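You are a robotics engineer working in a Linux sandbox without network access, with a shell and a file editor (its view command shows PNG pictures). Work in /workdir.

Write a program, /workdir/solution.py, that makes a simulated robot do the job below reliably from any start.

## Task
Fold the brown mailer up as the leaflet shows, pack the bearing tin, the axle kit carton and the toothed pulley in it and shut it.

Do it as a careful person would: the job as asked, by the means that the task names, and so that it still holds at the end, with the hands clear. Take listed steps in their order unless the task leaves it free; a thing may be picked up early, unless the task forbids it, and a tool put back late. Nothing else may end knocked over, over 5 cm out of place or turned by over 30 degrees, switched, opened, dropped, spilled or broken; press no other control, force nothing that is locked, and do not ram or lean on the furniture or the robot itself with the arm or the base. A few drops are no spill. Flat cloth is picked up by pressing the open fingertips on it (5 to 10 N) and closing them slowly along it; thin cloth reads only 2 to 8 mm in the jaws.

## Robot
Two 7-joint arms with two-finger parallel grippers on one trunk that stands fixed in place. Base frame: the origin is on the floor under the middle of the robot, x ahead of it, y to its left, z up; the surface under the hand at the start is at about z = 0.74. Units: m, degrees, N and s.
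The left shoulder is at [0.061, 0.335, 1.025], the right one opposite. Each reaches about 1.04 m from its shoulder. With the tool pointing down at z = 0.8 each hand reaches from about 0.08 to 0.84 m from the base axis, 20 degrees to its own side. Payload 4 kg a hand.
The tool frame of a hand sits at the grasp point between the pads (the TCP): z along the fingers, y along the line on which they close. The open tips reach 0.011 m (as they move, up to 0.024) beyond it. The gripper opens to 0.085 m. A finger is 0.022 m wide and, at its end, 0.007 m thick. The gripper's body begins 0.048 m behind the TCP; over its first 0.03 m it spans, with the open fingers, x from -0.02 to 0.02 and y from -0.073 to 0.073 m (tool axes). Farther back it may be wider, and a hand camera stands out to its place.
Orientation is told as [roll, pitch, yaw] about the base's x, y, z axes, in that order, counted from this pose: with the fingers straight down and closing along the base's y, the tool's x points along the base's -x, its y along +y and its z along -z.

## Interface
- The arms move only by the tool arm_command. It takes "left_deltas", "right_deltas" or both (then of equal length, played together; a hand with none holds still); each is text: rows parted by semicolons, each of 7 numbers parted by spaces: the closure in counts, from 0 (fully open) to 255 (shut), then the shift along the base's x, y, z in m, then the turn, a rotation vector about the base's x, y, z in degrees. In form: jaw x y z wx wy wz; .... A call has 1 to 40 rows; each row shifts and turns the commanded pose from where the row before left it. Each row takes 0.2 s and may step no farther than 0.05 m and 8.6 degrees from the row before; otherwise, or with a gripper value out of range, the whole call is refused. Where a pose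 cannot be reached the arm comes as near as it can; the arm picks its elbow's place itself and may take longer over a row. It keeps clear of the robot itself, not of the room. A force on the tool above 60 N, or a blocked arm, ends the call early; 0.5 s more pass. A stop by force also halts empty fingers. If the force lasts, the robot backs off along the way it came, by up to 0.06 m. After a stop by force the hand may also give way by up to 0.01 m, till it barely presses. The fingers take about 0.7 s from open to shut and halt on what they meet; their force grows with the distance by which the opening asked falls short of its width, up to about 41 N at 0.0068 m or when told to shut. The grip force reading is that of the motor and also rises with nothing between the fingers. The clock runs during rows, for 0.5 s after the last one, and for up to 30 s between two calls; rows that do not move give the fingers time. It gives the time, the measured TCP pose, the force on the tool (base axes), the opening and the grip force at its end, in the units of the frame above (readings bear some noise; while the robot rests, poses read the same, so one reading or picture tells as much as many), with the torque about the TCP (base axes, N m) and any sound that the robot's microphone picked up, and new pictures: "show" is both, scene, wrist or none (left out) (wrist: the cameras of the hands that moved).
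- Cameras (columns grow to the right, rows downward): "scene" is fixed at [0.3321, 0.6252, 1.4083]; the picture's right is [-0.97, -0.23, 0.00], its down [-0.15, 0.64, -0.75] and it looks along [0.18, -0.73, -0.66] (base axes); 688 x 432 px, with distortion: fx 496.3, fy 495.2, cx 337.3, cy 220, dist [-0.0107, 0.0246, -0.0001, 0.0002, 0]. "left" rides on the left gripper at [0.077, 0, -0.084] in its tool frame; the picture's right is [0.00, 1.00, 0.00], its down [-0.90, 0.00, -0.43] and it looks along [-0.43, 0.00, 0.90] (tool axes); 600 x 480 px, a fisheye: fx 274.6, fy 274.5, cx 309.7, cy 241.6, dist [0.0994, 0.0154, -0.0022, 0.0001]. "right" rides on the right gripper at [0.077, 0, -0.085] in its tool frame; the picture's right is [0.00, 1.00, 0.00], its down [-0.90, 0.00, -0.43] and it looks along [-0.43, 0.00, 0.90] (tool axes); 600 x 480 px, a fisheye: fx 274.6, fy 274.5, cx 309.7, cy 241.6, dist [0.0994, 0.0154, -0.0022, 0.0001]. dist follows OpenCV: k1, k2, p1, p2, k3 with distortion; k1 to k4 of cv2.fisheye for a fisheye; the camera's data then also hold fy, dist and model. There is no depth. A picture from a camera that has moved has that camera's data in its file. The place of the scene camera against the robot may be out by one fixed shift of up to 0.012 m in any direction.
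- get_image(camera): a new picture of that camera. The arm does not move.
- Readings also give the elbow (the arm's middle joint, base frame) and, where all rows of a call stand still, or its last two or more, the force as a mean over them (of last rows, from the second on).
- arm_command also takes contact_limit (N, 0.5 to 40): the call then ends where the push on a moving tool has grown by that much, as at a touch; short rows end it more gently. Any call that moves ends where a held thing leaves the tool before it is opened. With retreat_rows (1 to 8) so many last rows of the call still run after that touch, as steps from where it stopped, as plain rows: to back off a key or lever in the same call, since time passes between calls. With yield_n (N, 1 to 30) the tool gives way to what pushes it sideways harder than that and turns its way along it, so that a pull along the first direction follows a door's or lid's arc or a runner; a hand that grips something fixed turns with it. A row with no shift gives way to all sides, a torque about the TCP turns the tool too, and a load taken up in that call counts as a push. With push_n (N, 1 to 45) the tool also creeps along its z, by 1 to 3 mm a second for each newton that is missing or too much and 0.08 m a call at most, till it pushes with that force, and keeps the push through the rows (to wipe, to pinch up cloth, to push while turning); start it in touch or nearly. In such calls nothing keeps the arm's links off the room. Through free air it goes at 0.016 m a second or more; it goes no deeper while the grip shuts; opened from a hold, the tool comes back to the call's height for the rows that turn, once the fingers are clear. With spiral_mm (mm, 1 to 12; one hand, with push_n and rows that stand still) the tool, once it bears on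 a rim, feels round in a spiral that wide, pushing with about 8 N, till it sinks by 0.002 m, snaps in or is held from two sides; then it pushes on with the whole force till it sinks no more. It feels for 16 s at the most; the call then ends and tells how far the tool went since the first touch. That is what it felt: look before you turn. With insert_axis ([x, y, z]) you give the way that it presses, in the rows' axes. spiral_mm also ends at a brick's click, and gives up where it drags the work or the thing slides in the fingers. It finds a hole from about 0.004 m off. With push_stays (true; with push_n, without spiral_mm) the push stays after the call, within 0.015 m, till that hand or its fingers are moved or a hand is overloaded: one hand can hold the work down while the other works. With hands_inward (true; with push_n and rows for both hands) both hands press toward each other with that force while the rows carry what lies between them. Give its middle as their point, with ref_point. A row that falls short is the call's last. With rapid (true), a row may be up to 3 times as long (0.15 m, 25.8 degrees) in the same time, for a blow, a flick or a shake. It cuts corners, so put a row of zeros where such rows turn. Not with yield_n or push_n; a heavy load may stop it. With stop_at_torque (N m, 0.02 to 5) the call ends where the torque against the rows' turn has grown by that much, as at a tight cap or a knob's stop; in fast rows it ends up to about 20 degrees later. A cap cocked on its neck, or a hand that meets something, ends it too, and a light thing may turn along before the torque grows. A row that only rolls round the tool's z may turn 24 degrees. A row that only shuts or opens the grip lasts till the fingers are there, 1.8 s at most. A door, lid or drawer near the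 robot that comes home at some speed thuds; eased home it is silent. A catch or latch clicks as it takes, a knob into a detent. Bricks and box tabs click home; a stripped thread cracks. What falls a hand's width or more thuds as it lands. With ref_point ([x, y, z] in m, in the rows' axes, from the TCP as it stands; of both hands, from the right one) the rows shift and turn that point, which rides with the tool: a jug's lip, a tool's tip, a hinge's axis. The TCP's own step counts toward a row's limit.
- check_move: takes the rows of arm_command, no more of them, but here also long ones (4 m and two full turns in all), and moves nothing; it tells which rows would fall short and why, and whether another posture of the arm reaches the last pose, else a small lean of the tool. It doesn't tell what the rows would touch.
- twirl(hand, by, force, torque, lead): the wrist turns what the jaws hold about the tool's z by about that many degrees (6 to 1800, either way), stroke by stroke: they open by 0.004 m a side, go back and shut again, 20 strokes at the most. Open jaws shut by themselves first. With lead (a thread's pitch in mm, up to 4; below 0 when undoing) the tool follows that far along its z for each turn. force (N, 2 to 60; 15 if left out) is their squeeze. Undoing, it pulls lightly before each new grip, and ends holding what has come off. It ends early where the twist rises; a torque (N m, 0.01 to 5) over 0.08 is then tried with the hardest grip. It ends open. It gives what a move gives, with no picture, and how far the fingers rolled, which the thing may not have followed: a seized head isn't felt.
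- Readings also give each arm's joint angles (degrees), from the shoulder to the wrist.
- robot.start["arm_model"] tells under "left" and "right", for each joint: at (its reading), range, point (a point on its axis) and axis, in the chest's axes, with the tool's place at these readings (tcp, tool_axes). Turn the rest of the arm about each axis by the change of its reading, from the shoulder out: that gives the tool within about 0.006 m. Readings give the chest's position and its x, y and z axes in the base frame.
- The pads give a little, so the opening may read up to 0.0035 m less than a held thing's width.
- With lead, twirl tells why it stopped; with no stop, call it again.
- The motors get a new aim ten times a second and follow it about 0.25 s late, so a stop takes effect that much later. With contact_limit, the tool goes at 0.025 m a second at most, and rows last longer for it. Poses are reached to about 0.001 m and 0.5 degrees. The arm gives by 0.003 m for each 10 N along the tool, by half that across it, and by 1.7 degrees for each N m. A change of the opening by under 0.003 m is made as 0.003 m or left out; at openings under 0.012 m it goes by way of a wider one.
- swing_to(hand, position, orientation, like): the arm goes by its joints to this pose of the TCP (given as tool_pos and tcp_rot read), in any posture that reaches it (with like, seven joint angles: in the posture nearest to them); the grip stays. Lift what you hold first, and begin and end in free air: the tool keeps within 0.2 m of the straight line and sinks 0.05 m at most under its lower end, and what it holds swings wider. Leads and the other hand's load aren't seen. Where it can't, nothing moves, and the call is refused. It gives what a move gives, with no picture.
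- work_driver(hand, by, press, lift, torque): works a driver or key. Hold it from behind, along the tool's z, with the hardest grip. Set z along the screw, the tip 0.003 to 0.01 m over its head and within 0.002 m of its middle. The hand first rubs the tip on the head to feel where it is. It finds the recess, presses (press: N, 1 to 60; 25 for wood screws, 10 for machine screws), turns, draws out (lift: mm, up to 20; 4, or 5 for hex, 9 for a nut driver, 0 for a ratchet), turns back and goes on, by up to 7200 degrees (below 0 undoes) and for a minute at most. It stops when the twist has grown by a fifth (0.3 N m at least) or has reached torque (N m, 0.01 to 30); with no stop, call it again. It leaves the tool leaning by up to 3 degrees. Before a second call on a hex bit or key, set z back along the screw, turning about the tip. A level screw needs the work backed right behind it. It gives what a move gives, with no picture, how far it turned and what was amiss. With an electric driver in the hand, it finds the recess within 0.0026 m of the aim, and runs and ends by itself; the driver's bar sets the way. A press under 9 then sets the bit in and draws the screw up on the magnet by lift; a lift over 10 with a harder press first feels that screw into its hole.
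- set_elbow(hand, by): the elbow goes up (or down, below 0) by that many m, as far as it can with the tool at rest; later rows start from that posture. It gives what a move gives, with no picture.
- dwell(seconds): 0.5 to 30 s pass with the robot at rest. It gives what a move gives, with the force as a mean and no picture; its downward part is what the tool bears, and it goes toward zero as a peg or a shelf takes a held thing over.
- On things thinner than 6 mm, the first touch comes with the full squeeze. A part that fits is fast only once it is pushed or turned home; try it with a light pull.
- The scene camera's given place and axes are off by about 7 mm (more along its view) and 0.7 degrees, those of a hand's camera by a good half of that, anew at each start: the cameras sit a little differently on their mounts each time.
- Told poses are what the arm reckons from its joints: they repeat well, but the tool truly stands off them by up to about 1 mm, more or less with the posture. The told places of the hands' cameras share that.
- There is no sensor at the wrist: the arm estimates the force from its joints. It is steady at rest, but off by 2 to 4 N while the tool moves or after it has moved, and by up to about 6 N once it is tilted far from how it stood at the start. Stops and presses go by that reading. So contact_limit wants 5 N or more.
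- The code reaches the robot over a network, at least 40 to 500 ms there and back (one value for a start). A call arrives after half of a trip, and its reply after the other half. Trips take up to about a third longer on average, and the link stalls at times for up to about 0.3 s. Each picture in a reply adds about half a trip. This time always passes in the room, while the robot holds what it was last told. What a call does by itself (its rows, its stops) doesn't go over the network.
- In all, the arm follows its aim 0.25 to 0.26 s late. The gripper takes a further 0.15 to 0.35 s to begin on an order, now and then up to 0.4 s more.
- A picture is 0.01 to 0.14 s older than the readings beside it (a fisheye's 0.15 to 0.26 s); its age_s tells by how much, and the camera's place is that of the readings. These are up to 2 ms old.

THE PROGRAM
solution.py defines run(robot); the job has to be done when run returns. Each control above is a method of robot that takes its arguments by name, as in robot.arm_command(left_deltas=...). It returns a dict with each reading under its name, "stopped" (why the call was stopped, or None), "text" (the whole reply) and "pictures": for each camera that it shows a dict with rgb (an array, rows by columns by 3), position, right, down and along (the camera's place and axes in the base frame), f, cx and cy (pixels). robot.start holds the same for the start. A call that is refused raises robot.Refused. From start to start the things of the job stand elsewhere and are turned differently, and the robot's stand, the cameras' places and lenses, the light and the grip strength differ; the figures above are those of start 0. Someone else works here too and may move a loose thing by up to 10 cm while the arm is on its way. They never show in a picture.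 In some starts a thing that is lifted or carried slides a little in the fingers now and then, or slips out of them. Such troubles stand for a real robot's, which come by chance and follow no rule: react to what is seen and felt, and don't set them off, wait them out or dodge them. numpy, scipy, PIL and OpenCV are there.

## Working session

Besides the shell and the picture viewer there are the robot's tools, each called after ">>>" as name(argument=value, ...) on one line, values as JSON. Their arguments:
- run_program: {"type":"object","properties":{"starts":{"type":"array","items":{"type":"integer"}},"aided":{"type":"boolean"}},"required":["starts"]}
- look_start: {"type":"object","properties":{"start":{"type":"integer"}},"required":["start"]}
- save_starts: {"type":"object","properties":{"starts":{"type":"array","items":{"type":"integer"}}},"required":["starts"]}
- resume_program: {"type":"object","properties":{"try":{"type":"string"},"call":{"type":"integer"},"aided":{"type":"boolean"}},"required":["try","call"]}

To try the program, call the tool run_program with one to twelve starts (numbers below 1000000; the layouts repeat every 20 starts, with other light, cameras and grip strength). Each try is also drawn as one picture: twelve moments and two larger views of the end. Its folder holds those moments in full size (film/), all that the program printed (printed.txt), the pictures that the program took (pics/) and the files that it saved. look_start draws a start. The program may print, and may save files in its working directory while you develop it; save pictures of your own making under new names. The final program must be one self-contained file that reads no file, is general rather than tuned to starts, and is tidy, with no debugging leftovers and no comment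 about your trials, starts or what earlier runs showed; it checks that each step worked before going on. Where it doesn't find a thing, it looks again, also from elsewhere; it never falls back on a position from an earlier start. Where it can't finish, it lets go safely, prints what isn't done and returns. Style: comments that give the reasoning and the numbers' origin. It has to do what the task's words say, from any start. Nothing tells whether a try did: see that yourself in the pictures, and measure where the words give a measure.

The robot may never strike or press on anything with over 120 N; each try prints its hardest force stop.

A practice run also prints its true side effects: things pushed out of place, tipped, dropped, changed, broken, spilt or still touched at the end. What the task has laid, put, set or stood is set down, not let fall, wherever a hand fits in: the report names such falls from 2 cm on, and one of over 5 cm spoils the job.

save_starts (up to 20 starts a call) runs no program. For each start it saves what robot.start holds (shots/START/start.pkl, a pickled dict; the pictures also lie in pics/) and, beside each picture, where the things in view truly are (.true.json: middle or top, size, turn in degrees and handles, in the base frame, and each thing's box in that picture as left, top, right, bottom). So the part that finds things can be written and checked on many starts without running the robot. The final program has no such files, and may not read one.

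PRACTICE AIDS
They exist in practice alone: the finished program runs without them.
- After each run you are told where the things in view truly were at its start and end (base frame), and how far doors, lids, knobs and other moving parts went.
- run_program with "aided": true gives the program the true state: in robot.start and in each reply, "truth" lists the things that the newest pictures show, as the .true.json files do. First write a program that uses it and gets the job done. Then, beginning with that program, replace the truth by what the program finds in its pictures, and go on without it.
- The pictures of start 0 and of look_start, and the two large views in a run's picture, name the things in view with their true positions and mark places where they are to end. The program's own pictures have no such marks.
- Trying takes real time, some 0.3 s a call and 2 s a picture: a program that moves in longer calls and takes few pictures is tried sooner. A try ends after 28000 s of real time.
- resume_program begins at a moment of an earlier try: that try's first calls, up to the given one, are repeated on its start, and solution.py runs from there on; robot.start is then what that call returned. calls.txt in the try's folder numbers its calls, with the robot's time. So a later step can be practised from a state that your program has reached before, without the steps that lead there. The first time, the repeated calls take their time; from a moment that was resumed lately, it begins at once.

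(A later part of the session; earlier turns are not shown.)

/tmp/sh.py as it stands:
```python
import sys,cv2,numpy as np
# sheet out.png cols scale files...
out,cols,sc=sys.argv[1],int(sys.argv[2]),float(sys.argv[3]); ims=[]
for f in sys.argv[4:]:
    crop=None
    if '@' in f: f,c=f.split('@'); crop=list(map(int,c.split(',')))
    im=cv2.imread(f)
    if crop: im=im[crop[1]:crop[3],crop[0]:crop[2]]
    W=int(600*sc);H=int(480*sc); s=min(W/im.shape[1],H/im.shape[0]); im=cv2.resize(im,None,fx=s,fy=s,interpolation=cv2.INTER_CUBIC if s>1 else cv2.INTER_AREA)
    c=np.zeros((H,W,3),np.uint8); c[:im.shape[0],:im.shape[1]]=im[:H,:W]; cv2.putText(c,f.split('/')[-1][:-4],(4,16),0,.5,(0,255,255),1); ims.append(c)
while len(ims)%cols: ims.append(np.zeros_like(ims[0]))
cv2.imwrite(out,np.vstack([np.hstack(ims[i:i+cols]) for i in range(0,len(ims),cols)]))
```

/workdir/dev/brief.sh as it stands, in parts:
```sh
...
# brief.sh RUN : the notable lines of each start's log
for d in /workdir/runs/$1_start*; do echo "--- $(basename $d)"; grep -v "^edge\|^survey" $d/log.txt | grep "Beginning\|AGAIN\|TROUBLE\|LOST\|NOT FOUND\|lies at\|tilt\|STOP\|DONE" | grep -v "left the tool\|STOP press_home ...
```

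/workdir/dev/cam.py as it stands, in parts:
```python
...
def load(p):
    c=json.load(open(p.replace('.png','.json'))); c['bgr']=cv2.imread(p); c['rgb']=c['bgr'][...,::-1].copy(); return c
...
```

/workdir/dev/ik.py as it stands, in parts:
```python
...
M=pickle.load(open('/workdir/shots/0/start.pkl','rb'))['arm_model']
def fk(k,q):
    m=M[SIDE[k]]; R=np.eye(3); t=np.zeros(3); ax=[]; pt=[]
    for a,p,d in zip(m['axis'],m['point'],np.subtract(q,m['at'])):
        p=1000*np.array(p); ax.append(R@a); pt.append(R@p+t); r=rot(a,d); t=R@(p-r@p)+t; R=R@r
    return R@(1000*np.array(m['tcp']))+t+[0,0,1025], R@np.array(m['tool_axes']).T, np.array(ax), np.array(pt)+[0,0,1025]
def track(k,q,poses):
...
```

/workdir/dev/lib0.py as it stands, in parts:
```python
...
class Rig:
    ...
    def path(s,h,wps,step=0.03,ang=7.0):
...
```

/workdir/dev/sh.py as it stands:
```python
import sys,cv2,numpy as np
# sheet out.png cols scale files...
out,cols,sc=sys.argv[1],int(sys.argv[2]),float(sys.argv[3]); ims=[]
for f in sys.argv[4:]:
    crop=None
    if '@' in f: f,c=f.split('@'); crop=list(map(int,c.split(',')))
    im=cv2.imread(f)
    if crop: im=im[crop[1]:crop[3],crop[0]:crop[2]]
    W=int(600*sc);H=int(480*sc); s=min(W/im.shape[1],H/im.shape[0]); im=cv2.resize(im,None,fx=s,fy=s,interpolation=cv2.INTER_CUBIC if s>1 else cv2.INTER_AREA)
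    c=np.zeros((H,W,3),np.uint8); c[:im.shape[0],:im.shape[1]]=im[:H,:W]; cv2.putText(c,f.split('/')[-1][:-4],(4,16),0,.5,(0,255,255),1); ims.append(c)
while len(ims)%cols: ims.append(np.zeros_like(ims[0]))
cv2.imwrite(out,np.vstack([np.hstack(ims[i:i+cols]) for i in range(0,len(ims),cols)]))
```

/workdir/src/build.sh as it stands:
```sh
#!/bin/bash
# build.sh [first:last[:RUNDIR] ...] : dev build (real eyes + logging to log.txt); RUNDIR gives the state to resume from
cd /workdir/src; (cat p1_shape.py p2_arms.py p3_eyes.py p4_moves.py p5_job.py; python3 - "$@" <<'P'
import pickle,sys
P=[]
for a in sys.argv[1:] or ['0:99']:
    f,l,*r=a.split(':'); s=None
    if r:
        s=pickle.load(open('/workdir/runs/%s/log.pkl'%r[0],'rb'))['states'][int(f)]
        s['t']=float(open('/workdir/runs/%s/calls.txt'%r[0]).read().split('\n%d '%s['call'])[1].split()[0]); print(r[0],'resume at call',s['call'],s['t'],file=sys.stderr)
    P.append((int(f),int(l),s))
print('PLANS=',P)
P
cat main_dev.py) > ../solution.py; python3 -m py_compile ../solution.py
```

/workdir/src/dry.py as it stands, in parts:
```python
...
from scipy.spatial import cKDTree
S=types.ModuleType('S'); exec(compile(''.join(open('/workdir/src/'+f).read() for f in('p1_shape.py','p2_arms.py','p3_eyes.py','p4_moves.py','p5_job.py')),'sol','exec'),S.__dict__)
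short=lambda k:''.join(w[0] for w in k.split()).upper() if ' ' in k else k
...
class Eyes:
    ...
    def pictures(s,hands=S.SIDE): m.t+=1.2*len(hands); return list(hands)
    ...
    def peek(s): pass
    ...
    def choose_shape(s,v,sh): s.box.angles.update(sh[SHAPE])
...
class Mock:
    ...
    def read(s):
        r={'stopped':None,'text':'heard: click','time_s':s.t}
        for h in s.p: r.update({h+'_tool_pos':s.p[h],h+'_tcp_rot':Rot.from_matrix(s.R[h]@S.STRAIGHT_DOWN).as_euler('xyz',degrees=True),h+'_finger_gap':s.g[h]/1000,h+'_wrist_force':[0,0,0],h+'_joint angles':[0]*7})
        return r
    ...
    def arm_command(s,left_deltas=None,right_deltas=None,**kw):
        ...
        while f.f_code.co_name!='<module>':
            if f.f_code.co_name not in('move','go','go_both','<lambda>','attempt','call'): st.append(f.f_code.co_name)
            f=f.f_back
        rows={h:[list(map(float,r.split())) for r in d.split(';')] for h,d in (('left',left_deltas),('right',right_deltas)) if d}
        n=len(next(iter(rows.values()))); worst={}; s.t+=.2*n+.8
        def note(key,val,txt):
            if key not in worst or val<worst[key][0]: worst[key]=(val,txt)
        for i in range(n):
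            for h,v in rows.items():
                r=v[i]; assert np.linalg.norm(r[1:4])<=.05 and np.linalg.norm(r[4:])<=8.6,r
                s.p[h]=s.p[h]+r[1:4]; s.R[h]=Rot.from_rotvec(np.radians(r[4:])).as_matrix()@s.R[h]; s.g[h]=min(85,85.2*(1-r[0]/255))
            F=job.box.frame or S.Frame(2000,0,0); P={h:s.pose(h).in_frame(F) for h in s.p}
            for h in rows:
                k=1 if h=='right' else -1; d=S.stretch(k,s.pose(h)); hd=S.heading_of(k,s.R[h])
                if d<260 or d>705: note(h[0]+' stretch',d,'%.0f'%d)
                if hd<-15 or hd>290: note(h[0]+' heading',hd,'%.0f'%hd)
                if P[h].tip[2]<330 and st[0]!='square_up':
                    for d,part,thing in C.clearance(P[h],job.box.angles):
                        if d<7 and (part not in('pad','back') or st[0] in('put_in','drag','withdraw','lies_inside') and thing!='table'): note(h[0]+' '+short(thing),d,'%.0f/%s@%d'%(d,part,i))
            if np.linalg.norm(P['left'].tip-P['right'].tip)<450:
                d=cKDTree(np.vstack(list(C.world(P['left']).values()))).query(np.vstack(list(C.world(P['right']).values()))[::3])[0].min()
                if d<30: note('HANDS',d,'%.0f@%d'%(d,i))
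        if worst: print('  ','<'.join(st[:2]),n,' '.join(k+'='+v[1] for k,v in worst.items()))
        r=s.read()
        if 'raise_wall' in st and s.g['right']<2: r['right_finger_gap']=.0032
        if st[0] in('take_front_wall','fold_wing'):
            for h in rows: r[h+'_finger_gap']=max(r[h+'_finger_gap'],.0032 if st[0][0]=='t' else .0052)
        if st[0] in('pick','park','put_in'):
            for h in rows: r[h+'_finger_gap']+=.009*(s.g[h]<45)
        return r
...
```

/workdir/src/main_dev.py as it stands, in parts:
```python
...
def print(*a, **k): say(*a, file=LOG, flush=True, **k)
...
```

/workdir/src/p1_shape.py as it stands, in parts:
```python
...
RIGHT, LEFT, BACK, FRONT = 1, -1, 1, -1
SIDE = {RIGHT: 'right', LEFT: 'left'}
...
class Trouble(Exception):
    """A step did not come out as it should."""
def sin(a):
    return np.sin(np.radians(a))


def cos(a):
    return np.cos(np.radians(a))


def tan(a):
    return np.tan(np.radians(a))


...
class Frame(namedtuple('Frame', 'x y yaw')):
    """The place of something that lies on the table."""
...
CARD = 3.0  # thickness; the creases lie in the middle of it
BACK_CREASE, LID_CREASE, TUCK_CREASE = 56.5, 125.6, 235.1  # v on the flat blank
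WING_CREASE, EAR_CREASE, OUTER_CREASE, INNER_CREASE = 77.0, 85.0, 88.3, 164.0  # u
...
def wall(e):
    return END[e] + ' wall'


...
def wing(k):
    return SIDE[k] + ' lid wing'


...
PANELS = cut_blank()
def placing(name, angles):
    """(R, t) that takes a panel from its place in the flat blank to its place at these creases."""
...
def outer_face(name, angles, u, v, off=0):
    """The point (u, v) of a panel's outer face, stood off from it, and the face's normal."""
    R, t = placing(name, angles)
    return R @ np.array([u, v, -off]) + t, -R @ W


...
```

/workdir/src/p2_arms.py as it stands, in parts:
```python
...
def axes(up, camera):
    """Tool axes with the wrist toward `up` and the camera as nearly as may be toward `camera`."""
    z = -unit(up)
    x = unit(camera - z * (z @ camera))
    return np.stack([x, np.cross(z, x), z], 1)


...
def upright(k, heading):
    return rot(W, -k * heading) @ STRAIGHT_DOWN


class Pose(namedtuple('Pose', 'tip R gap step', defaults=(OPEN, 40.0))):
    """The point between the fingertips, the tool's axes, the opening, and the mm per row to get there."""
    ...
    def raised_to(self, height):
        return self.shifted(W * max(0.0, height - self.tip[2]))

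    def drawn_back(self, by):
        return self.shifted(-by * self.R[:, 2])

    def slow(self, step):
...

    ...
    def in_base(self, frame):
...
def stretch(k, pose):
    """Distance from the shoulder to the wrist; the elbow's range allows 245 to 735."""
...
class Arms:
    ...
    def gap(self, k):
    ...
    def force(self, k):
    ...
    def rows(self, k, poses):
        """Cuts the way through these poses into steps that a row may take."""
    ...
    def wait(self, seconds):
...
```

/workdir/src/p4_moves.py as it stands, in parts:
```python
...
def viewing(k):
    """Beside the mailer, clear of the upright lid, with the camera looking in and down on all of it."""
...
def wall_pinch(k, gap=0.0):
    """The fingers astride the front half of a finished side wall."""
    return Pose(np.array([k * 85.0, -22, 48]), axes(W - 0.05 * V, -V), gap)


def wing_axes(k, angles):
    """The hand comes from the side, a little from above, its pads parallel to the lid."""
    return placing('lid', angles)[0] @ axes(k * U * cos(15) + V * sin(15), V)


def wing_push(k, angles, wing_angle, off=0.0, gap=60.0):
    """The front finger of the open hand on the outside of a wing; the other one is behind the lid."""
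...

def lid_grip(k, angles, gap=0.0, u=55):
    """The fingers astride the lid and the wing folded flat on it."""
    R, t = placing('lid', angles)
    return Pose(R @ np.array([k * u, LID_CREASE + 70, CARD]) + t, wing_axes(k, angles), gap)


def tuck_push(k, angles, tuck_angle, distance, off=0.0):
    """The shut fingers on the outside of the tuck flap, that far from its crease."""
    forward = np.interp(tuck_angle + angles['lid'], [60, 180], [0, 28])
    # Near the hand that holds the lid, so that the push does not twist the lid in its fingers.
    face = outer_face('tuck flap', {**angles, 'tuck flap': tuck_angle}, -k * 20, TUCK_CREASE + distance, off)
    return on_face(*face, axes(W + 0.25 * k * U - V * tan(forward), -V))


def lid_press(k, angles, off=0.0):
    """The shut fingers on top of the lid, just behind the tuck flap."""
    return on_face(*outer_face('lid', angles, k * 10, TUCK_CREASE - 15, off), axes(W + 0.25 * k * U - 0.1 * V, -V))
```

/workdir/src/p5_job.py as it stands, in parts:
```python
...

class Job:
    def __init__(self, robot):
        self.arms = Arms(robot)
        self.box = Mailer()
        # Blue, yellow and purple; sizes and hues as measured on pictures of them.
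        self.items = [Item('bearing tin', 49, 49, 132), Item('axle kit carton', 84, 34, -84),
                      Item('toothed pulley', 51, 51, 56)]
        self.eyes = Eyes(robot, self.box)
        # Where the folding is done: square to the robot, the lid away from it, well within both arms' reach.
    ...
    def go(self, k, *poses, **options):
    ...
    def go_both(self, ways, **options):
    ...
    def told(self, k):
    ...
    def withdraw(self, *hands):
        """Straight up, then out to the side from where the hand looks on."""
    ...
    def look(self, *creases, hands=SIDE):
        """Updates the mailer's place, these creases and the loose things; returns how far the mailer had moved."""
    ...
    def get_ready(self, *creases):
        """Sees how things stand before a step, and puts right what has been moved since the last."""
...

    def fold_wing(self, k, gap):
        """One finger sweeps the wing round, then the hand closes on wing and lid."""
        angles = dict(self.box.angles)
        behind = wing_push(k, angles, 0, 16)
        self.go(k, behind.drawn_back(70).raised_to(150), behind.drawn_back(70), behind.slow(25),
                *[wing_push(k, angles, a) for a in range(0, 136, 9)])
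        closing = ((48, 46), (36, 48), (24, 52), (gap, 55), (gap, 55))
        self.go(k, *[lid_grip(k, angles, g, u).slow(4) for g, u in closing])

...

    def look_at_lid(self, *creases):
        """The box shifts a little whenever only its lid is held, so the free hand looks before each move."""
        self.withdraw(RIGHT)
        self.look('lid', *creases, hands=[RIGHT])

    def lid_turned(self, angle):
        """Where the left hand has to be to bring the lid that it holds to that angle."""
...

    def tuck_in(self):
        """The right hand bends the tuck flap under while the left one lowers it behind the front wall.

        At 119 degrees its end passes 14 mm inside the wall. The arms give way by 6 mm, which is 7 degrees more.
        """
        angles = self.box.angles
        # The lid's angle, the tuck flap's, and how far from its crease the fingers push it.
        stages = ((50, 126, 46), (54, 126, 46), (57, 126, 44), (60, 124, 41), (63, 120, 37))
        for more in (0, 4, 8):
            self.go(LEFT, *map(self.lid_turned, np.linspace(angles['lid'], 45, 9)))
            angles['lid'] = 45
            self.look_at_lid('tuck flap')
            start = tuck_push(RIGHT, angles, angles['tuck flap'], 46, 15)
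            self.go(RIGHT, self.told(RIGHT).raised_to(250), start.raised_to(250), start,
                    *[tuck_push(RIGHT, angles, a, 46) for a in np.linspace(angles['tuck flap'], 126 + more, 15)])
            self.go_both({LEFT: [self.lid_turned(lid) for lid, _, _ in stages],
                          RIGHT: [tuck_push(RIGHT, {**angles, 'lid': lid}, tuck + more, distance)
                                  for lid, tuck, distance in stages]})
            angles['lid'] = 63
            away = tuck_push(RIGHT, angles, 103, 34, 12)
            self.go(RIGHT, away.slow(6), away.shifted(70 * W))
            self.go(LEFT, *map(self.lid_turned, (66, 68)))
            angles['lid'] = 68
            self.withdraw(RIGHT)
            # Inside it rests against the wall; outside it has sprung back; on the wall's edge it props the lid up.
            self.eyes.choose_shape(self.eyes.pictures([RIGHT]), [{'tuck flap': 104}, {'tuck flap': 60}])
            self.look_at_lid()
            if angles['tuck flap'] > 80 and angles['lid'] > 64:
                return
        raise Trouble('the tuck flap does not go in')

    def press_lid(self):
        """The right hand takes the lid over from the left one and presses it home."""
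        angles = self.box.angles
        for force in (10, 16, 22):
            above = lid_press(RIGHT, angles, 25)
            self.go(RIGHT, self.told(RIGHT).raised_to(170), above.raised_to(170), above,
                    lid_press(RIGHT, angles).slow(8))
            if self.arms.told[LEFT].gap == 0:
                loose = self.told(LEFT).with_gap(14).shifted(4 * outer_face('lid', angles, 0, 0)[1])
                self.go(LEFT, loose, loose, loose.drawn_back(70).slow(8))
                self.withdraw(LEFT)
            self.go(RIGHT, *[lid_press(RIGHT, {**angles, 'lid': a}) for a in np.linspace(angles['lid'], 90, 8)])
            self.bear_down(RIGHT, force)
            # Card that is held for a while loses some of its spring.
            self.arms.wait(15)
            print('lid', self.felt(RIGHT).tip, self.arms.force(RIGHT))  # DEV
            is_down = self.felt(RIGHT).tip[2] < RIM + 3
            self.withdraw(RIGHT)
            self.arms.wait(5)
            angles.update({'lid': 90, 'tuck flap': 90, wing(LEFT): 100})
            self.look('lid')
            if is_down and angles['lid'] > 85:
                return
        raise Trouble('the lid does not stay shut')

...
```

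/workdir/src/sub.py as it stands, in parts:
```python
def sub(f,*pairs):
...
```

```bash
cd /workdir/src; cat > /tmp/e.py <<'EOF'
from sub import sub
sub('p4_moves.py',
('''    """The fingers astride the front half of a finished side wall."""
    return Pose(np.array([k * 85.0, -22, 48]), axes(W - 0.05 * V, -V), gap)''',
'''    """The fingers astride the front half of a finished side wall, leaning away from a folded wing."""
    return Pose(np.array([k * 85.0, -20, 52]), axes(W - V * tan(30), -V), gap)'''),
('''    """The hand comes from the side, a little from above, its pads parallel to the lid."""
    return placing('lid', angles)[0] @ axes(k * U * cos(15) + V * sin(15), V)''',
'''    """The hand comes from the side, its pads parallel to the lid."""
    return placing('lid', angles)[0] @ axes(k * U * cos(SLANT) + V * sin(SLANT), V)'''),
('''def wing_axes(''','''SLANT = 0
def wing_axes('''),
('''def lid_grip(k, angles, gap=0.0, u=55):
    """The fingers astride the lid and the wing folded flat on it."""
    R, t = placing('lid', angles)
    return Pose(R @ np.array([k * u, LID_CREASE + 70, CARD]) + t, wing_axes(k, angles), gap)''',
'''def lid_grip(k, angles, gap, depth):
    """The fingers astride the lid and its wing, that deep past the wing's crease; the back one comes to lie on the lid."""
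    R, t = placing('lid', angles)
    return Pose(R @ np.array([k * (WING_CREASE - depth), LID_CREASE + 70, min(gap / 2, 5)]) + t, wing_axes(k, angles), gap)'''))
s=open('p5_job.py').read()
a=s.index('    def fold_wing('); b=s.index('    def look_at_lid(')
s=s[:a]+'''    def hold_side(self, k):
        """Grips a side wall, so that the box stays put while the other hand pushes on its lid."""
        for _ in range(4):
            self.go(k, *[wall_pinch(k, 30).drawn_back(100)] * 2)
            if self.look(hands=[-k]) < 4:
                break
        self.go(k, wall_pinch(k, 30).slow(20), *[wall_pinch(k)] * 2)
        if not 2 * CARD < self.arms.gap(k) < 4 * CARD:
            raise Trouble('the fingers missed the %s side wall' % SIDE[k])

    def leave_side(self, k):
        self.go(k, *[wall_pinch(k, 30)] * 2, wall_pinch(k, 30).drawn_back(100))
        self.withdraw(k)

    def fold_wing(self, k, *closing):
        """One finger sweeps the wing round, then the hand closes on wing and lid, by these openings and depths."""
        angles = self.box.angles
        self.hold_side(-k)
        self.look('lid', hands=[k])
        behind = wing_push(k, angles, 0, 16)
        self.go(k, behind.drawn_back(70).raised_to(150), behind.drawn_back(70), behind.slow(25),
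                *[wing_push(k, angles, a) for a in range(0, 136, 9)])
        self.go(k, *[lid_grip(k, angles, *stage).slow(4) for stage in ((48, 31), (36, 29), (24, 25), *closing)])

    def shut(self):
        angles = self.box.angles
        self.get_ready('lid', *map(wing, SIDE))
        self.fold_wing(RIGHT, (13, 22), (13, 22))
        print('wing gap', self.arms.gap(RIGHT), self.arms.reading['right_grasp_force']); self.eyes.peek()  # DEV
        self.arms.wait(6)
        self.go(RIGHT, *[lid_grip(RIGHT, angles, *stage).slow(4) for stage in ((24, 25), (40, 27), (60, 32))],
                *[wing_push(RIGHT, angles, a) for a in range(135, 80, -9)],
                wing_push(RIGHT, angles, 88).drawn_back(100))
        angles[wing(RIGHT)] = 93
        self.withdraw(RIGHT)
        self.leave_side(LEFT)
        self.fold_wing(LEFT, (18, 12), (18, 12), *[(GAP, 12)] * 2)
        angles[wing(LEFT)] = 158
        print('wing gap', self.arms.gap(LEFT), self.arms.reading['left_grasp_force'], self.arms.force(LEFT)); self.eyes.peek()  # DEV
        self.leave_side(RIGHT)
        self.look_at_lid(wing(RIGHT))
        self.tuck_in()
        self.press_lid()

'''+s[b:]
s=s.replace("if self.arms.told[LEFT].gap == 0:","if self.arms.told[LEFT].gap < 10:").replace("class Job:","GAP = 6.5\nclass Job:")
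s=s.replace("""            angles['lid'] = 63
""","""            angles['lid'] = 63
            print('tucked', self.arms.gap(LEFT), self.arms.reading['left_grasp_force']); self.eyes.peek()  # DEV
""").replace("""            self.go_both({LEFT: [self.lid_turned(lid) for""","""            print('bent', self.arms.gap(LEFT), self.arms.reading['left_grasp_force']); self.eyes.peek()  # DEV
            self.go_both({LEFT: [self.lid_turned(lid) for""")
open('p5_job.py','w').write(s)
sub('dry.py',("        if st[0] in('pick'","        if st[0]=='hold_side':\n            for h in rows: r[h+'_finger_gap']=max(r[h+'_finger_gap'],.0095)\n        if st[0] in('pick'"),
 ("h+'_wrist_force':[0,0,0],","h+'_wrist_force':[0,0,0],h+'_grasp_force':0,"),
 ("            for h,v in rows.items():\n","            for h,v in rows.items():\n                if st[:2]==['bear_down','press_lid']: s.p[h][2]-=.003\n"))
EOF
python3 -c "import sys; sys.path.insert(0,'.'); exec(open('/tmp/e.py').read())"; timeout 500 python3 dry.py 10 11 11 2>&1 | tail -32; python3 - <<'EOF'
import pickle
for s in range(48,56):
    d=pickle.load(open(f'/workdir/runs/040_start{s}/log.pkl','rb'))['states']; print(s,d[11]['call'],d[11]['t'])
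EOF
sed -n 1,30p ../dev/ik.py | cut -c1-220
```

```text
== find the things
== shut the lid
   hold_side<fold_wing 7 l FW=6/foll@4 l LWT=-2/foll@5 l LOW=-1/foll@5 l LIW=-1/foll@5
   fold_wing<shut 26 r RLW=-1/palm@22
   fold_wing<shut 8 r RLW=0/palm@0
wing gap 13.030588235294118 0
   shut 15 r RLW=-1/palm@8
   leave_side<shut 5 l FW=6/foll@0
   hold_side<fold_wing 7 r FW=6/foll@4 r RWT=-2/foll@5 r ROW=-1/foll@5 r RIW=-1/foll@5
   fold_wing<shut 26 l LLW=-1/palm@22
   fold_wing<shut 13 l LLW=-1/palm@11
wing gap 6.348235294117644 0 [0 0 0]
   leave_side<shut 5 r FW=6/foll@0
   tuck_in<shut 32 r TF=-2/foll@21
bent 6.348235294117644 0
   tuck_in<shut 7 r TF=-2/body@3
tucked 6.348235294117644 0
   tuck_in<shut 6 r TF=-2/link@0
   bear_down<press_lid 5 r lid=-2/foll@0 r RLW=7/link@4
lid [ 10.   -38.    59.83] [0 0 0]
   withdraw<press_lid 21 r TF=-2/back@0 r lid=-2/pad@0
time 154.80000000000004
48 282 727.3
49 295 723.6
50 276 641.1
51 265 654.7
52 273 650.6
53 265 632.5
54 271 660.5
55 293 729.8
import pickle,sys,numpy as np
sys.path.insert(0,'/workdir/dev')
exec(''.join(open('/workdir/src/'+f).read() for f in('p1_shape.py','p2_arms.py','p3_eyes.py','p4_moves.py')))
np.set_printoptions(precision=1,suppress=True,linewidth=200)
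M=pickle.load(open('/workdir/shots/0/start.pkl','rb'))['arm_model']
def fk(k,q):
    m=M[SIDE[k]]; R=np.eye(3); t=np.zeros(3); ax=[]; pt=[]
    for a,p,d in zip(m['axis'],m['point'],np.subtract(q,m['at'])):
        p=1000*np.array(p); ax.append(R@a); pt.append(R@p+t); r=rot(a,d); t=R@(p-r@p)+t; R=R@r
    return R@(1000*np.array(m['tcp']))+t+[0,0,1025], R@np.array(m['tool_axes']).T, np.array(ax), np.array(pt)+[0,0,1025]
def track(k,q,poses):
    q=np.array(q,float); out=[]
    for pose in poses:
        for _ in range(300):
            p,R,ax,pt=fk(k,q); e=np.r_[pose.tcp-p,300*Rotation.from_matrix(pose.R@R.T).as_rotvec()]
            if norm(e)<.2: break
            J=np.vstack([np.cross(ax,p-pt).T,300*ax.T]); q+=np.degrees(np.linalg.pinv(J)@(e*min(1,10/norm(e))))
        out.append((q.copy(),fk(k,q)[3][3][2]))
    return out
```

```bash
cd /workdir/src; cat > /tmp/k.py <<'EOF'
exec(open('/workdir/dev/ik.py').read())
F=Frame(472,0,-90)
for sl in (15,8,0,-8):
    SLANT=sl
    A=dict.fromkeys(PANELS,0.); A.update({'back wall':90})
    P=[viewing(LEFT),wing_push(LEFT,A,0,16).drawn_back(70),wing_push(LEFT,A,0),lid_grip(LEFT,A,7,12)]+[lid_grip(LEFT,{**A,'lid':a},7,12) for a in (15,30,45,55,63,68)]
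    P.append(P[-1].drawn_back(70))
    print(sl)
    for (q,e),p in list(zip(track(LEFT,[-52,55,-65,108,4,42,88],[p.in_base(F) for p in P]),P))[3:]: print('  ',q.round(),round(e),round(stretch(LEFT,p.in_base(F))))
EOF
python3 /tmp/k.py
```

```text
15
   [-45.  86. -72. 100.  -2.  34. 102.] 1062 472
   [-48.  89. -74. 108.   5.  25. 112.] 1040 433
   [-51.  93. -75. 114.  13.  18. 122.] 1007 399
   [-54.  99. -74. 119.  22.  12. 132.] 965 374
   [-56. 104. -73. 121.  28.  10. 139.] 933 365
   [-58. 108. -72. 121.  34.   9. 145.] 903 362
   [-59. 111. -72. 121.  37.   9. 149.] 883 362
   [-71. 111. -74. 121.  35.  22. 151.] 880 361
8
   [-46.  93. -73.  98.  -3.  37. 107.] 1009 480
   [-49.  96. -75. 104.   4.  31. 117.] 985 451
   [-52. 100. -76. 109.  11.  26. 127.] 955 428
   [-54. 105. -77. 112.  19.  24. 138.] 919 411
   [-56. 109. -77. 113.  25.  23. 145.] 892 404
   [-57. 113. -77. 114.  30.  23. 151.] 869 402
   [-58. 115. -77. 114.  32.  24. 155.] 854 403
   [-68. 114. -78. 112.  30.  36. 157.] 858 410
0
   [-47. 101. -75.  96.  -4.  40. 112.] 950 492
   [-49. 104. -77.  99.   3.  38. 122.] 929 475
   [-51. 107. -78. 102.   9.  37. 133.] 905 462
   [-53. 111. -79. 104.  17.  36. 143.] 879 453
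   [-54. 114. -80. 104.  21.  37. 150.] 860 450
   [-55. 116. -81. 104.  25.  38. 156.] 845 449
   [-55. 118. -81. 104.  28.  38. 160.] 835 449
   [-63. 117. -81. 101.  26.  49. 161.] 843 464
-8
   [-47. 109. -76.  92.  -5.  45. 117.] 895 507
   [-48. 111. -78.  93.   1.  46. 127.] 880 502
   [-49. 113. -80.  94.   8.  47. 137.] 864 498
   [-50. 116. -82.  95.  14.  49. 147.] 849 495
   [-50. 117. -83.  95.  18.  50. 154.] 838 495
   [-50. 118. -84.  95.  22.  50. 160.] 830 495
   [-50. 119. -84.  95.  24.  51. 164.] 825 495
   [-56. 118. -85.  90.  22.  62. 165.] 833 517
```

```bash
cd /workdir/src; cat > /tmp/k.py <<'EOF'
exec(open('/workdir/dev/ik.py').read())
print(M['left']['range'])
F=Frame(472,0,-90)
A=dict.fromkeys(PANELS,0.); A.update({'back wall':90})
for sl in (0,5):
  SLANT=sl
  for lid,q0 in ((0,[-47,101,-75,96,-4,40,112]),(68,[-55,118,-81,104,28,38,160])):
    p=lid_grip(LEFT,{**A,'lid':lid},7,12).in_base(F); q=track(LEFT,q0,[p])[0][0]
    for i in range(5):
        print(sl,lid,q.round(),fk(LEFT,q)[3][3].round())
        _,R,ax,pt=fk(LEFT,q); J=np.vstack([np.cross(ax,p.tcp-pt).T,300*ax.T]); n=np.linalg.svd(J)[2][-1]
        if fk(LEFT,q+n)[3][3][2]<pt[3][2]: n=-n
        q=track(LEFT,q+10*n,[p])[0][0]
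EOF
python3 /tmp/k.py; for s in 44 45 46 47; do grep "tuck_in<shut" ../runs/039_start$s/joints.txt | tail -1 | cut -c1-90; done;  for s in 48 49 50 51 52 53 54 55; do grep "tuck_in<shut" ../runs/040_start$s/joints.txt | tail -1 | cut -c1-90; done
```

```text
[[-175.0, 175.0], [-126.0, 126.0], [-175.0, 175.0], [2.0, 145.0], [-175.0, 175.0], [-117.0, 117.0], [-175.0, 175.0]]
0 0 [-47. 101. -75.  96.  -4.  40. 112.] [336. 639. 950.]
0 0 [-46.  98. -71.  96. -11.  41. 118.] [342. 638. 969.]
0 0 [-45.  96. -68.  96. -18.  42. 123.] [349. 634. 989.]
0 0 [-44.  93. -64.  96. -24.  43. 129.] [ 356.  629. 1010.]
0 0 [-43.  90. -60.  96. -31.  45. 134.] [ 363.  622. 1030.]
0 68 [-55. 118. -81. 104.  28.  38. 160.] [266. 644. 835.]
0 68 [-55. 115. -78. 104.  21.  37. 166.] [274. 650. 854.]
0 68 [-54. 112. -75. 104.  14.  36. 172.] [282. 653. 872.]
0 68 [-53. 110. -72. 104.   7.  35. 178.] [290. 656. 890.]
0 68 [-53. 107. -70. 105.   1.  35. 184.] [298. 657. 908.]
5 0 [-46.  96. -73.  97.  -4.  38. 109.] [342. 640. 987.]
5 0 [-46.  93. -70.  97. -11.  38. 115.] [ 347.  637. 1007.]
5 0 [-45.  91. -67.  97. -18.  39. 121.] [ 353.  632. 1026.]
5 0 [-44.  88. -63.  97. -24.  41. 126.] [ 358.  626. 1045.]
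5 0 [-42.  85. -59.  97. -31.  43. 132.] [ 365.  618. 1065.]
5 68 [-57. 116. -78. 110.  30.  29. 157.] [257. 656. 847.]
5 68 [-57. 113. -76. 110.  23.  28. 164.] [264. 660. 863.]
5 68 [-56. 111. -74. 110.  16.  27. 170.] [271. 663. 878.]
5 68 [-56. 109. -71. 110.   9.  26. 176.] [278. 665. 893.]
5 68 [-55. 107. -69. 110.   2.  26. 183.] [284. 666. 907.]
294 arm_command tuck_in<shut [-55 107 -70 122  27   4 159] [283 667 908] [1 2 4] [ 17  25 
299 arm_command tuck_in<shut [-55 106 -70 123  30   3 156] [284 668 911] [ 1  0 -2] [ 26  
294 arm_command tuck_in<shut [-55 107 -70 123  29   3 157] [283 667 907] [-3  0  4] [ 28  
325 arm_command tuck_in<shut [-55 105 -68 125  36  -2 149] [288 668 921] [-1 -1  2] [ 16  
306 arm_command tuck_in<shut [-56 106 -65 129  40  -3 148] [276 674 914] [0 1 1] [ 32  19 
319 arm_command tuck_in<shut [-56 107 -70 123  25   3 162] [278 670 905] [4 0 2] [ 25  22 
300 arm_command tuck_in<shut [-56 108 -71 121  38   6 148] [278 667 898] [-1 -1  8] [ 28  
289 arm_command tuck_in<shut [-55 108 -71 120  29   6 157] [284 665 903] [ 4 -1  3] [ 16  
297 arm_command tuck_in<shut [-55 107 -70 121  26   5 160] [285 666 907] [3 0 6] [ 22  23 
289 arm_command tuck_in<shut [-57 111 -74 122  59  10 128] [268 667 882] [ 0  2 -1] [ 29  
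295 arm_command tuck_in<shut [-55 106 -69 124  28   0 159] [284 668 911] [1 0 8] [ 14  26 
317 arm_command tuck_in<shut [-55 106 -69 124  34   1 152] [283 669 912] [ 1 -2  6] [ 16  
```

```bash
cd /workdir/src; sed -i 's/^SLANT = 0/SLANT = 10/' p4_moves.py; sed -i 's/^GAP = 6.5/GAP = 7.5/' p5_job.py; ./build.sh 11:11:040_start50
```

```text
040_start50 resume at call 276 641.1
```

>>> resume_program(try="040_start50", call=276, aided=true)

```text
start 50: the program ran to its end; ended at 822 s after 65 calls; force stops 0; side effects: none; picture: runs/045_start50/film.png
truly, at the start (base frame, m): brown mailer middle [0.463, 0.014, 0.741], turned -86.0 degrees; bearing tin middle [0.413, 0.362, 0.748], turned -91.0 degrees; brown mailer inside top [0.467, 0.014, 0.743], turned -86.0 degrees; axle kit carton middle [0.434, -0.305, 0.748], turned -79.0 degrees; toothed pulley middle [0.547, -0.26, 0.748], turned -85.0 degrees; brown mailer left back ear middle [0.544, 0.13, 0.741], turned to 0.0 degrees (shut 90.0, open 0.0); brown mailer left outer wall middle [0.454, 0.137, 0.741], turned to -0.0 degrees (shut 90.0, open 0.0); brown mailer left wall top middle [0.451, 0.175, 0.741], turned to 0.0 degrees (shut 90.0, open 0.0); brown mailer left inner wall middle [0.448, 0.212, 0.741], turned to 0.0 degrees (shut 90.0, open 0.0); brown mailer left lid wing middle [0.635, 0.13, 0.741], turned to 0.0 degrees (shut 90.0, open 0.0); brown mailer back wall middle [0.554, 0.021, 0.741], turned to -0.0 degrees (shut 90.0, open 0.0); brown mailer left front ear middle [0.365, 0.117, 0.741], turned to -0.0 degrees (shut 90.0, open 0.0); brown mailer right inner wall middle [0.477, -0.183, 0.741], turned to 0.0 degrees (shut 90.0, open 0.0); brown mailer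 lid middle [0.643, 0.027, 0.741], turned to -0.0 degrees (shut 90.0, open 0.0); brown mailer right wall top middle [0.474, -0.146, 0.741], turned to 0.0 degrees (shut 90.0, open 0.0); brown mailer right outer wall middle [0.472, -0.109, 0.741], turned to -0.0 degrees (shut 90.0, open 0.0)
truly, at the end (base frame, m): brown mailer middle [0.491, 0.003, 0.741], turned -83.0 degrees; axle kit carton middle [0.495, -0.042, 0.751], turned 8.0 degrees; toothed pulley middle [0.462, 0.021, 0.751], turned 6.0 degrees; brown mailer right wall top middle [0.502, -0.082, 0.811], turned to 90.2 degrees (shut 90.0, open 0.0); brown mailer right lid wing middle [0.496, -0.074, 0.82], turned to 89.9 degrees (shut 90.0, open 0.0); brown mailer left wall top middle [0.481, 0.087, 0.81], turned to 91.7 degrees (shut 90.0, open 0.0); brown mailer left lid wing middle [0.478, 0.075, 0.82], turned to 99.6 degrees (shut 90.0, open 0.0); brown mailer right outer wall middle [0.502, -0.085, 0.776], turned to 89.6 degrees (shut 90.0, open 0.0); brown mailer left outer wall middle [0.48, 0.091, 0.776], turned to 89.6 degrees (shut 90.0, open 0.0); brown mailer tuck flap middle [0.426, -0.005, 0.865], turned to 46.4 degrees (shut 90.0, open 0.0); brown mailer lid middle [0.501, 0.004, 0.841], turned to 54.9 degrees (shut 90.0, open 0.0); brown mailer front wall middle [0.436, -0.004, 0.776], turned to 90.9 degrees (shut 90.0, open 0.0); brown mailer back wall middle [0.547, 0.01, 0.776], turned to 91.1 degrees (shut 90.0, open 0.0)
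truly, parts that move: brown mailer left back ear turns from 90 (shut) to 0 (open) degrees: 0 at the start, 0 to 89.9 on the way, 89.5 at the end; brown mailer left outer wall turns from 90 (shut) to 0 (open) degrees: -0 at the start, -0 to 90.1 on the way, 89.6 at the end; brown mailer left wall top turns from 90 (shut) to 0 (open) degrees: 0 at the start, 0 to 93.2 on the way, 91.7 at the end; brown mailer left inner wall turns from 90 (shut) to 0 (open) degrees: 0 at the start, 0 to 87.6 on the way, 87.6 at the end; brown mailer left lid wing turns from 90 (shut) to 0 (open) degrees: 0 at the start, 0 to 165 on the way, 99.6 at the end; brown mailer back wall turns from 90 (shut) to 0 (open) degrees: -0 at the start, -0 to 91.1 on the way, 91.1 at the end; brown mailer left front ear turns from 90 (shut) to 0 (open) degrees: -0 at the start, -0 to 90 on the way, 89.5 at the end; brown mailer right inner wall turns from 90 (shut) to 0 (open) degrees: 0 at the start, 0 to 89.2 on the way, 89.2 at the end
TROUBLE in shut the lid the mailer does not look as it should
```

```bash
cd /workdir; sed 's/left_tool_pos.*//' runs/045_start50/log.txt | cut -c1-200; ls runs/045_start50/pics | grep png | tr '\n' ' '
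```

```text
== 11 shut the lid t=641 call=276
#278 get_ready<shut 0% (474 -0 -91) err -1.0 -2.4 -0.1 BW=88 FW=91 RBE=90 RFE=90/90 ROW=90/90 RWT=90/92 RIW=90/88 LBE=90/90 LFE=90/90 LOW=90/90 LWT=90/93 LIW=90/86
#280 hold_side<fold_wing 0% (475 0 -92) err -0.5 -2.0 -0.7 FW=91/90
#282 fold_wing<shut 0% (474 -2 -92) err 0.2 -2.1 -0.7 BW=88/90
wing gap 13.700000000000001 2.1
#287 shut peek (474 -2 -92) err 0.2 -1.1 0.3 RBE=90/90 RLW=0/154
#294 hold_side<fold_wing 0% (473 -3 -91) err -0.7 -1.7 0.6 RLW=92/90
#296 fold_wing<shut 0% (473 -4 -91) err -1.0 -2.0 -0.1 
wing gap 8.5 3.4 [-2.6  1.3  5.7]
#301 shut peek (473 -4 -91) err -1.0 -2.0 -0.1 LLW=158/159
#304 look_at_lid<shut 0% (474 -4 -92) err 0.1 -1.7 -0.5 LLW=161/160
#306 look_at_lid<tuck_in 0% (471 -5 -90) err -0.5 -1.7 -0.3 BW=91/91 lid=41/41
  #307 STOP tuck_in<shut stopped in row 32 (left hand): the held thing left the tool; the comma
bent 7.8 2.3
#311 tuck_in<shut peek (471 -5 -90) err -15.5 -4.7 -4.3 lid=41/47 TF=0/105 LLW=161/165
tucked 8.1 3.4
#315 tuck_in<shut peek (471 -5 -90) err -19.5 -6.7 -8.3 lid=63/65 TF=0/90 LLW=161/159
#320 look_at_lid<tuck_in 3% (472 -2 -82) err -17.9 -4.0 0.5 BW=75/91 FW=72/90 lid=85/70 TF=104/59
lid [  3.8 -13.3  76. ] [-0.8 -2.5  9.4]
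#330 press_lid<shut 15% (491 1 -83) err -0.1 -2.3 0.3 BW=91/91 lid=54/54 TF=88/47 LLW=100/100
lid [  9.9 -39.4  75.4] [-3.4 -4.7 15.2]
#338 press_lid<shut LOST 15% (491 1 -83) err -0.1 -2.3 0.3 lid=90/55
TROUBLE the mailer does not look as it should [[-54.7, 45.1, -60.2, 121.6, -13.1, 29.1, 97.9], [-42.2, 54.8, -54.8, 95.8, -3.2, 52.4, 99.6]] 
323_right.png 324_left.png 327_right.png 329_right.png 332_right.png 333_left.png 334_scene.png 341_left.png 343_left.png 347_right.png 348_left.png 349_scene.png 352_right.png 354_right.png 357_right.png 358_left.png 359_scene.png 361_right.png 362_left.png 363_scene.png 367_right.png 368_right.png 378_right.png 379_left.png 387_right.png 388_left.png 389_right.png 390_left.png 391_scene.png 
```

```bash
cd /workdir/runs/045_start50/pics; python3 /workdir/dev/sh.py /tmp/s.png 3 0.75 348_left.png 357_right.png 358_left.png 359_scene.png@250,100,560,340 361_right.png 362_left.png 363_scene.png@250,100,560,340 367_right.png 354_right.png
```

```text
(no output)
```

View /tmp/s.png

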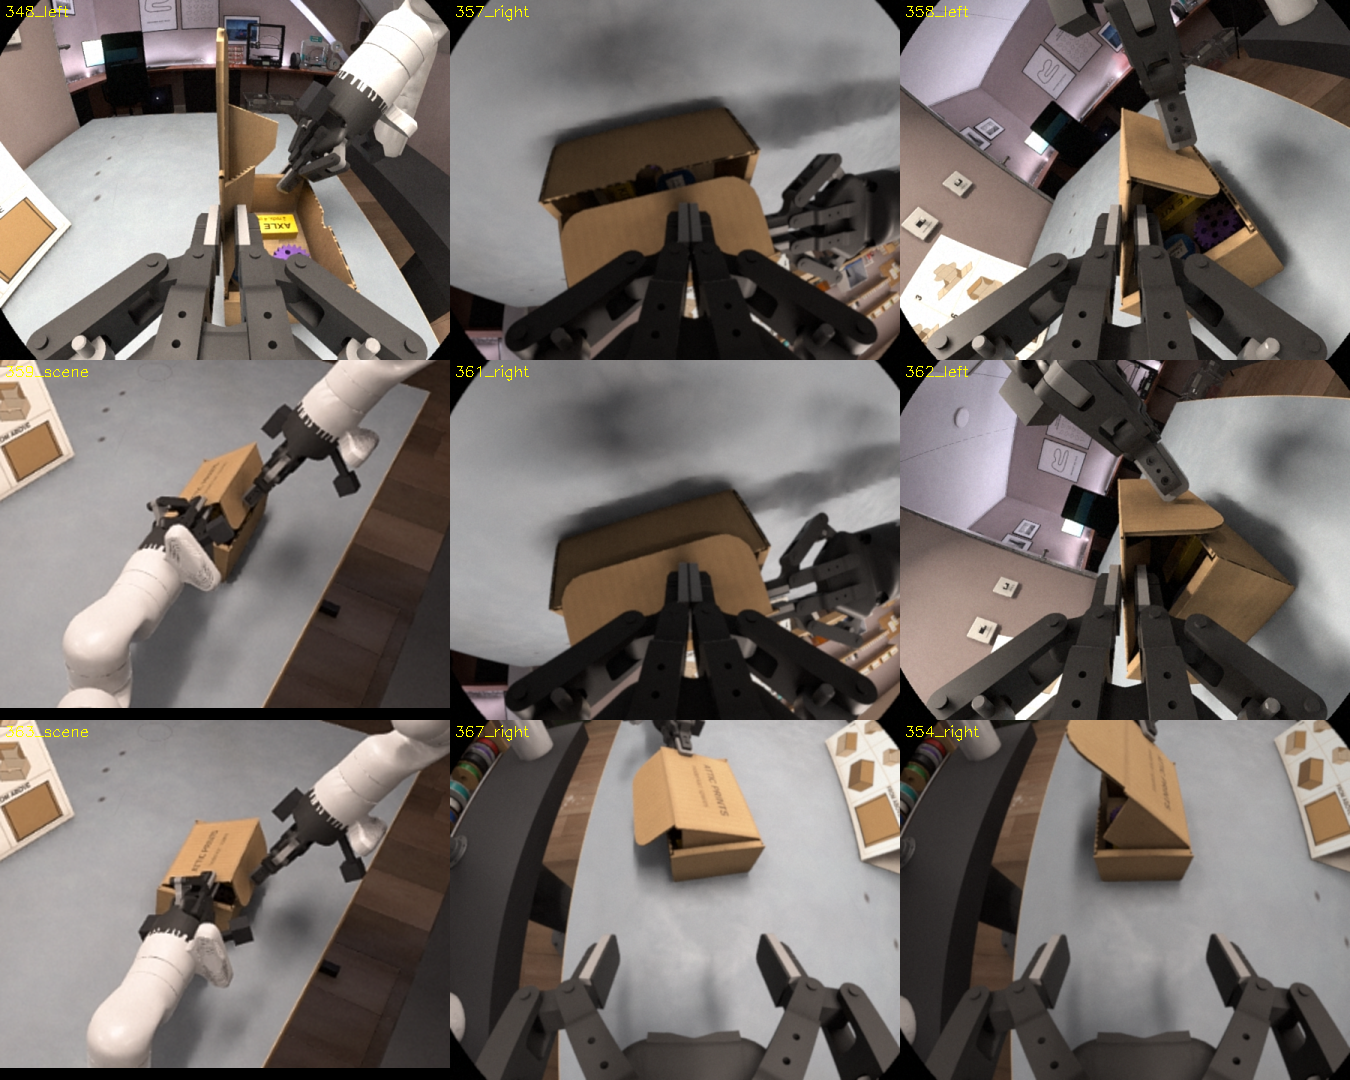

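```bash
cd /workdir/src; cat > /tmp/e.py <<'EOF'
from sub import sub
s=open('p4_moves.py').read()
a=s.index('def tuck_push('); b=s.index('def lid_press(')
s=s[:a]+'''def tuck_grip(k, lid, tuck, slack=0.0):
    """The fingers astride the edge between lid and tuck flap, each 38 mm from it, less some slack behind the lid.

    Till the flap stands square to the lid, only the front finger works on it.
    """
    half = max(tuck, 90) / 2
    up, across = V * sin(half) - W * cos(half), V * cos(half) + W * sin(half)
    gap = 2 * 38 * cos(half) + CARD * sin(half) + slack
    point, _ = outer_face('tuck flap', {'tuck flap': tuck}, -k * TU, TUCK_CREASE + 38)
    R, t = placing('lid', {wall(BACK): 90, 'lid': lid})
    return Pose(R @ (point - across * gap / 2) + t, R @ axes(up, CAM * k * U), gap)
TU, CAM = 15, -1

'''+s[b:]
open('p4_moves.py','w').write(s)
s=open('p5_job.py').read()
a=s.index('    def tuck_in('); b=s.index('    def press_lid(')
s=s[:a]+'''    def tuck_in(self):
        """The right hand bends the tuck flap under while the left one lowers it behind the front wall.

        At 119 degrees its end passes 14 mm inside the wall.
        """
        angles = self.box.angles
        for bend in (121, 126, 131):
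            self.go(LEFT, *map(self.lid_turned, np.linspace(angles['lid'], 45, 9)))
            angles['lid'] = 45
            self.look_at_lid('tuck flap')
            poses = [tuck_grip(RIGHT, angles['lid'], a, np.interp(a, [80, 105], [20, 0]))
                     for a in np.linspace(angles['tuck flap'] - 20, bend, 20)]
            self.go(RIGHT, self.told(RIGHT).raised_to(250), poses[0].raised_to(250), *poses, poses[-1], poses[-1])
            print('bent', self.arms.gap(LEFT), self.arms.gap(RIGHT), poses[-1].gap); self.eyes.peek()  # DEV
            stages = np.linspace(angles['lid'], 63, 6)
            self.go_both({LEFT: map(self.lid_turned, stages), RIGHT: [tuck_grip(RIGHT, lid, bend) for lid in stages]})
            angles['lid'] = 63
            print('tucked', self.arms.gap(LEFT), self.arms.gap(RIGHT)); self.eyes.peek()  # DEV
            away = self.told(RIGHT)._replace(gap=60).drawn_back(4)
            self.go(RIGHT, away, away, away.drawn_back(70).slow(12))
            self.go(LEFT, *map(self.lid_turned, (66, 68)))
            angles['lid'] = 68
            self.withdraw(RIGHT)
            # Inside it rests against the wall; outside it has sprung back; on the wall's edge it props the lid up.
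            self.eyes.choose_shape(self.eyes.pictures([RIGHT]), [{'tuck flap': 104}, {'tuck flap': 60}])
            self.look_at_lid()
            if angles['tuck flap'] > 80 and angles['lid'] > 64:
                return
        raise Trouble('the tuck flap does not go in')

'''+s[b:]
s=s.replace("GAP = 7.5","GAP = 8.5")
open('p5_job.py','w').write(s)
EOF
python3 -c "import sys; sys.path.insert(0,'.'); exec(open('/tmp/e.py').read())"; for v in "15, -1" "30, 1"; do sed -i "s/^TU, CAM = .*/TU, CAM = $v/" p4_moves.py; timeout 500 python3 dry.py 10 11 11 2>&1 | tail -14; done
cat > /tmp/k.py <<'EOF'
exec(open('/workdir/dev/ik.py').read())
F=Frame(472,0,-90)
for TU,CAM in ((15,-1),(30,1)):
    P=[viewing(RIGHT),viewing(RIGHT).raised_to(250)]+([Pose(np.array([100,-20,250.]),upright(1,180)).in_base(Frame(0,0,90))._replace(tip=np.array([100,-20,250.]))] if CAM>0 else [])+[tuck_grip(RIGHT,45,a,20) for a in (-20,45,90)]+[tuck_grip(RIGHT,l,121) for l in (45,63)]
    P.append(P[-1].drawn_back(70))
    print(CAM)
    for (q,e),p in list(zip(track(RIGHT,[-48,47,-55,111,-12,40,102],[p.in_base(F) for p in P]),P))[2:]: print('  ',q.round(),round(e),round(stretch(RIGHT,p.in_base(F))),p.tip,round(p.gap))
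EOF
python3 /tmp/k.py
```

```text
   fold_wing<shut 25 l LLW=-1/palm@21
   fold_wing<shut 13 l LLW=-1/palm@11
wing gap 8.352941176470587 0 [0 0 0]
   leave_side<shut 5 r FW=6/foll@0
   tuck_in<shut 32 r TF=-1/link@25
bent 8.352941176470587 40.09411764705882 40.035257655683196
   tuck_in<shut 11 r TF=-2/link@5 r lid=-1/foll@5
tucked 8.352941176470587 40.09411764705882
   tuck_in<shut 8 r TF=-1/link@2
   withdraw<tuck_in 25 r TF=1/pad@0
   bear_down<press_lid 5 r lid=-2/foll@0 r TF=-2/link@4 r RLW=7/link@4
lid [ 10.   -38.    59.83] [0 0 0]
   withdraw<press_lid 21 r TF=-2/back@0 r lid=-2/pad@0
time 156.00000000000003
   fold_wing<shut 13 l LLW=-1/palm@11
wing gap 8.352941176470587 0 [0 0 0]
   leave_side<shut 5 r FW=6/foll@0
   tuck_in<shut 40 r TF=-1/foll@36 HANDS=27@39
   tuck_in<shut 11 r TF=-1/link@4 HANDS=22@6
bent 8.352941176470587 40.09411764705882 40.035257655683196
   tuck_in<shut 11 r TF=-2/link@5 HANDS=22@5 r lid=-1/foll@5
tucked 8.352941176470587 40.09411764705882
   tuck_in<shut 8 r TF=-1/link@2 HANDS=24@0
   withdraw<tuck_in 40 r TF=1/pad@0
   bear_down<press_lid 5 r lid=-2/foll@0 r TF=-2/link@4 r RLW=7/link@4
lid [ 10.   -38.    59.83] [0 0 0]
   withdraw<press_lid 21 r TF=-2/back@0 r lid=-2/pad@0
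time 165.40000000000003
-1
   [ 24.  39. -29.  75.  19.  70.  36.] 1352 586 [-15.    2.3 183.1] 76
   [ 25.  39. -29.  82.  20.  63.  33.] 1353 557 [-15.  -21.  149.5] 76
   [ 25.  42. -28.  83.  21.  60.  33.] 1340 556 [-15.  -10.9 122.2] 76
   [ 35.  34. -20.  97.  33.  45.  17.] 1374 492 [-15.  -12.3 116.9] 40
   [ 62.  34.   3. 114.  64.  29. -25.] 1376 414 [-15.  -23.2  93.3] 40
   [ 62.  25.  -2. 114.  55.  39. -18.] 1406 413 [-15.  -61.9 151.7] 40
1
   [ 13.  24. -25.  87.  11.  71. -40.] 1410 538 [100. -20. 250.] 85
   [  39.   37.   -3.   74.    2.   69. -132.] 1359 595 [-30.    2.3 183.1] 76
   [  41.   37.   -3.   81.    2.   62. -134.] 1360 567 [-30.  -21.  149.5] 76
   [  40.   40.   -3.   81.    2.   59. -133.] 1348 565 [-30.  -10.9 122.2] 76
   [  53.   33.    6.   96.   13.   41. -147.] 1376 502 [-30.  -12.3 116.9] 40
   [  82.   37.   31.  112.   31.   19. -177.] 1358 427 [-30.  -23.2  93.3] 40
   [  88.   28.   31.  113.   31.   30. -177.] 1394 426 [-30.  -61.9 151.7] 40
```

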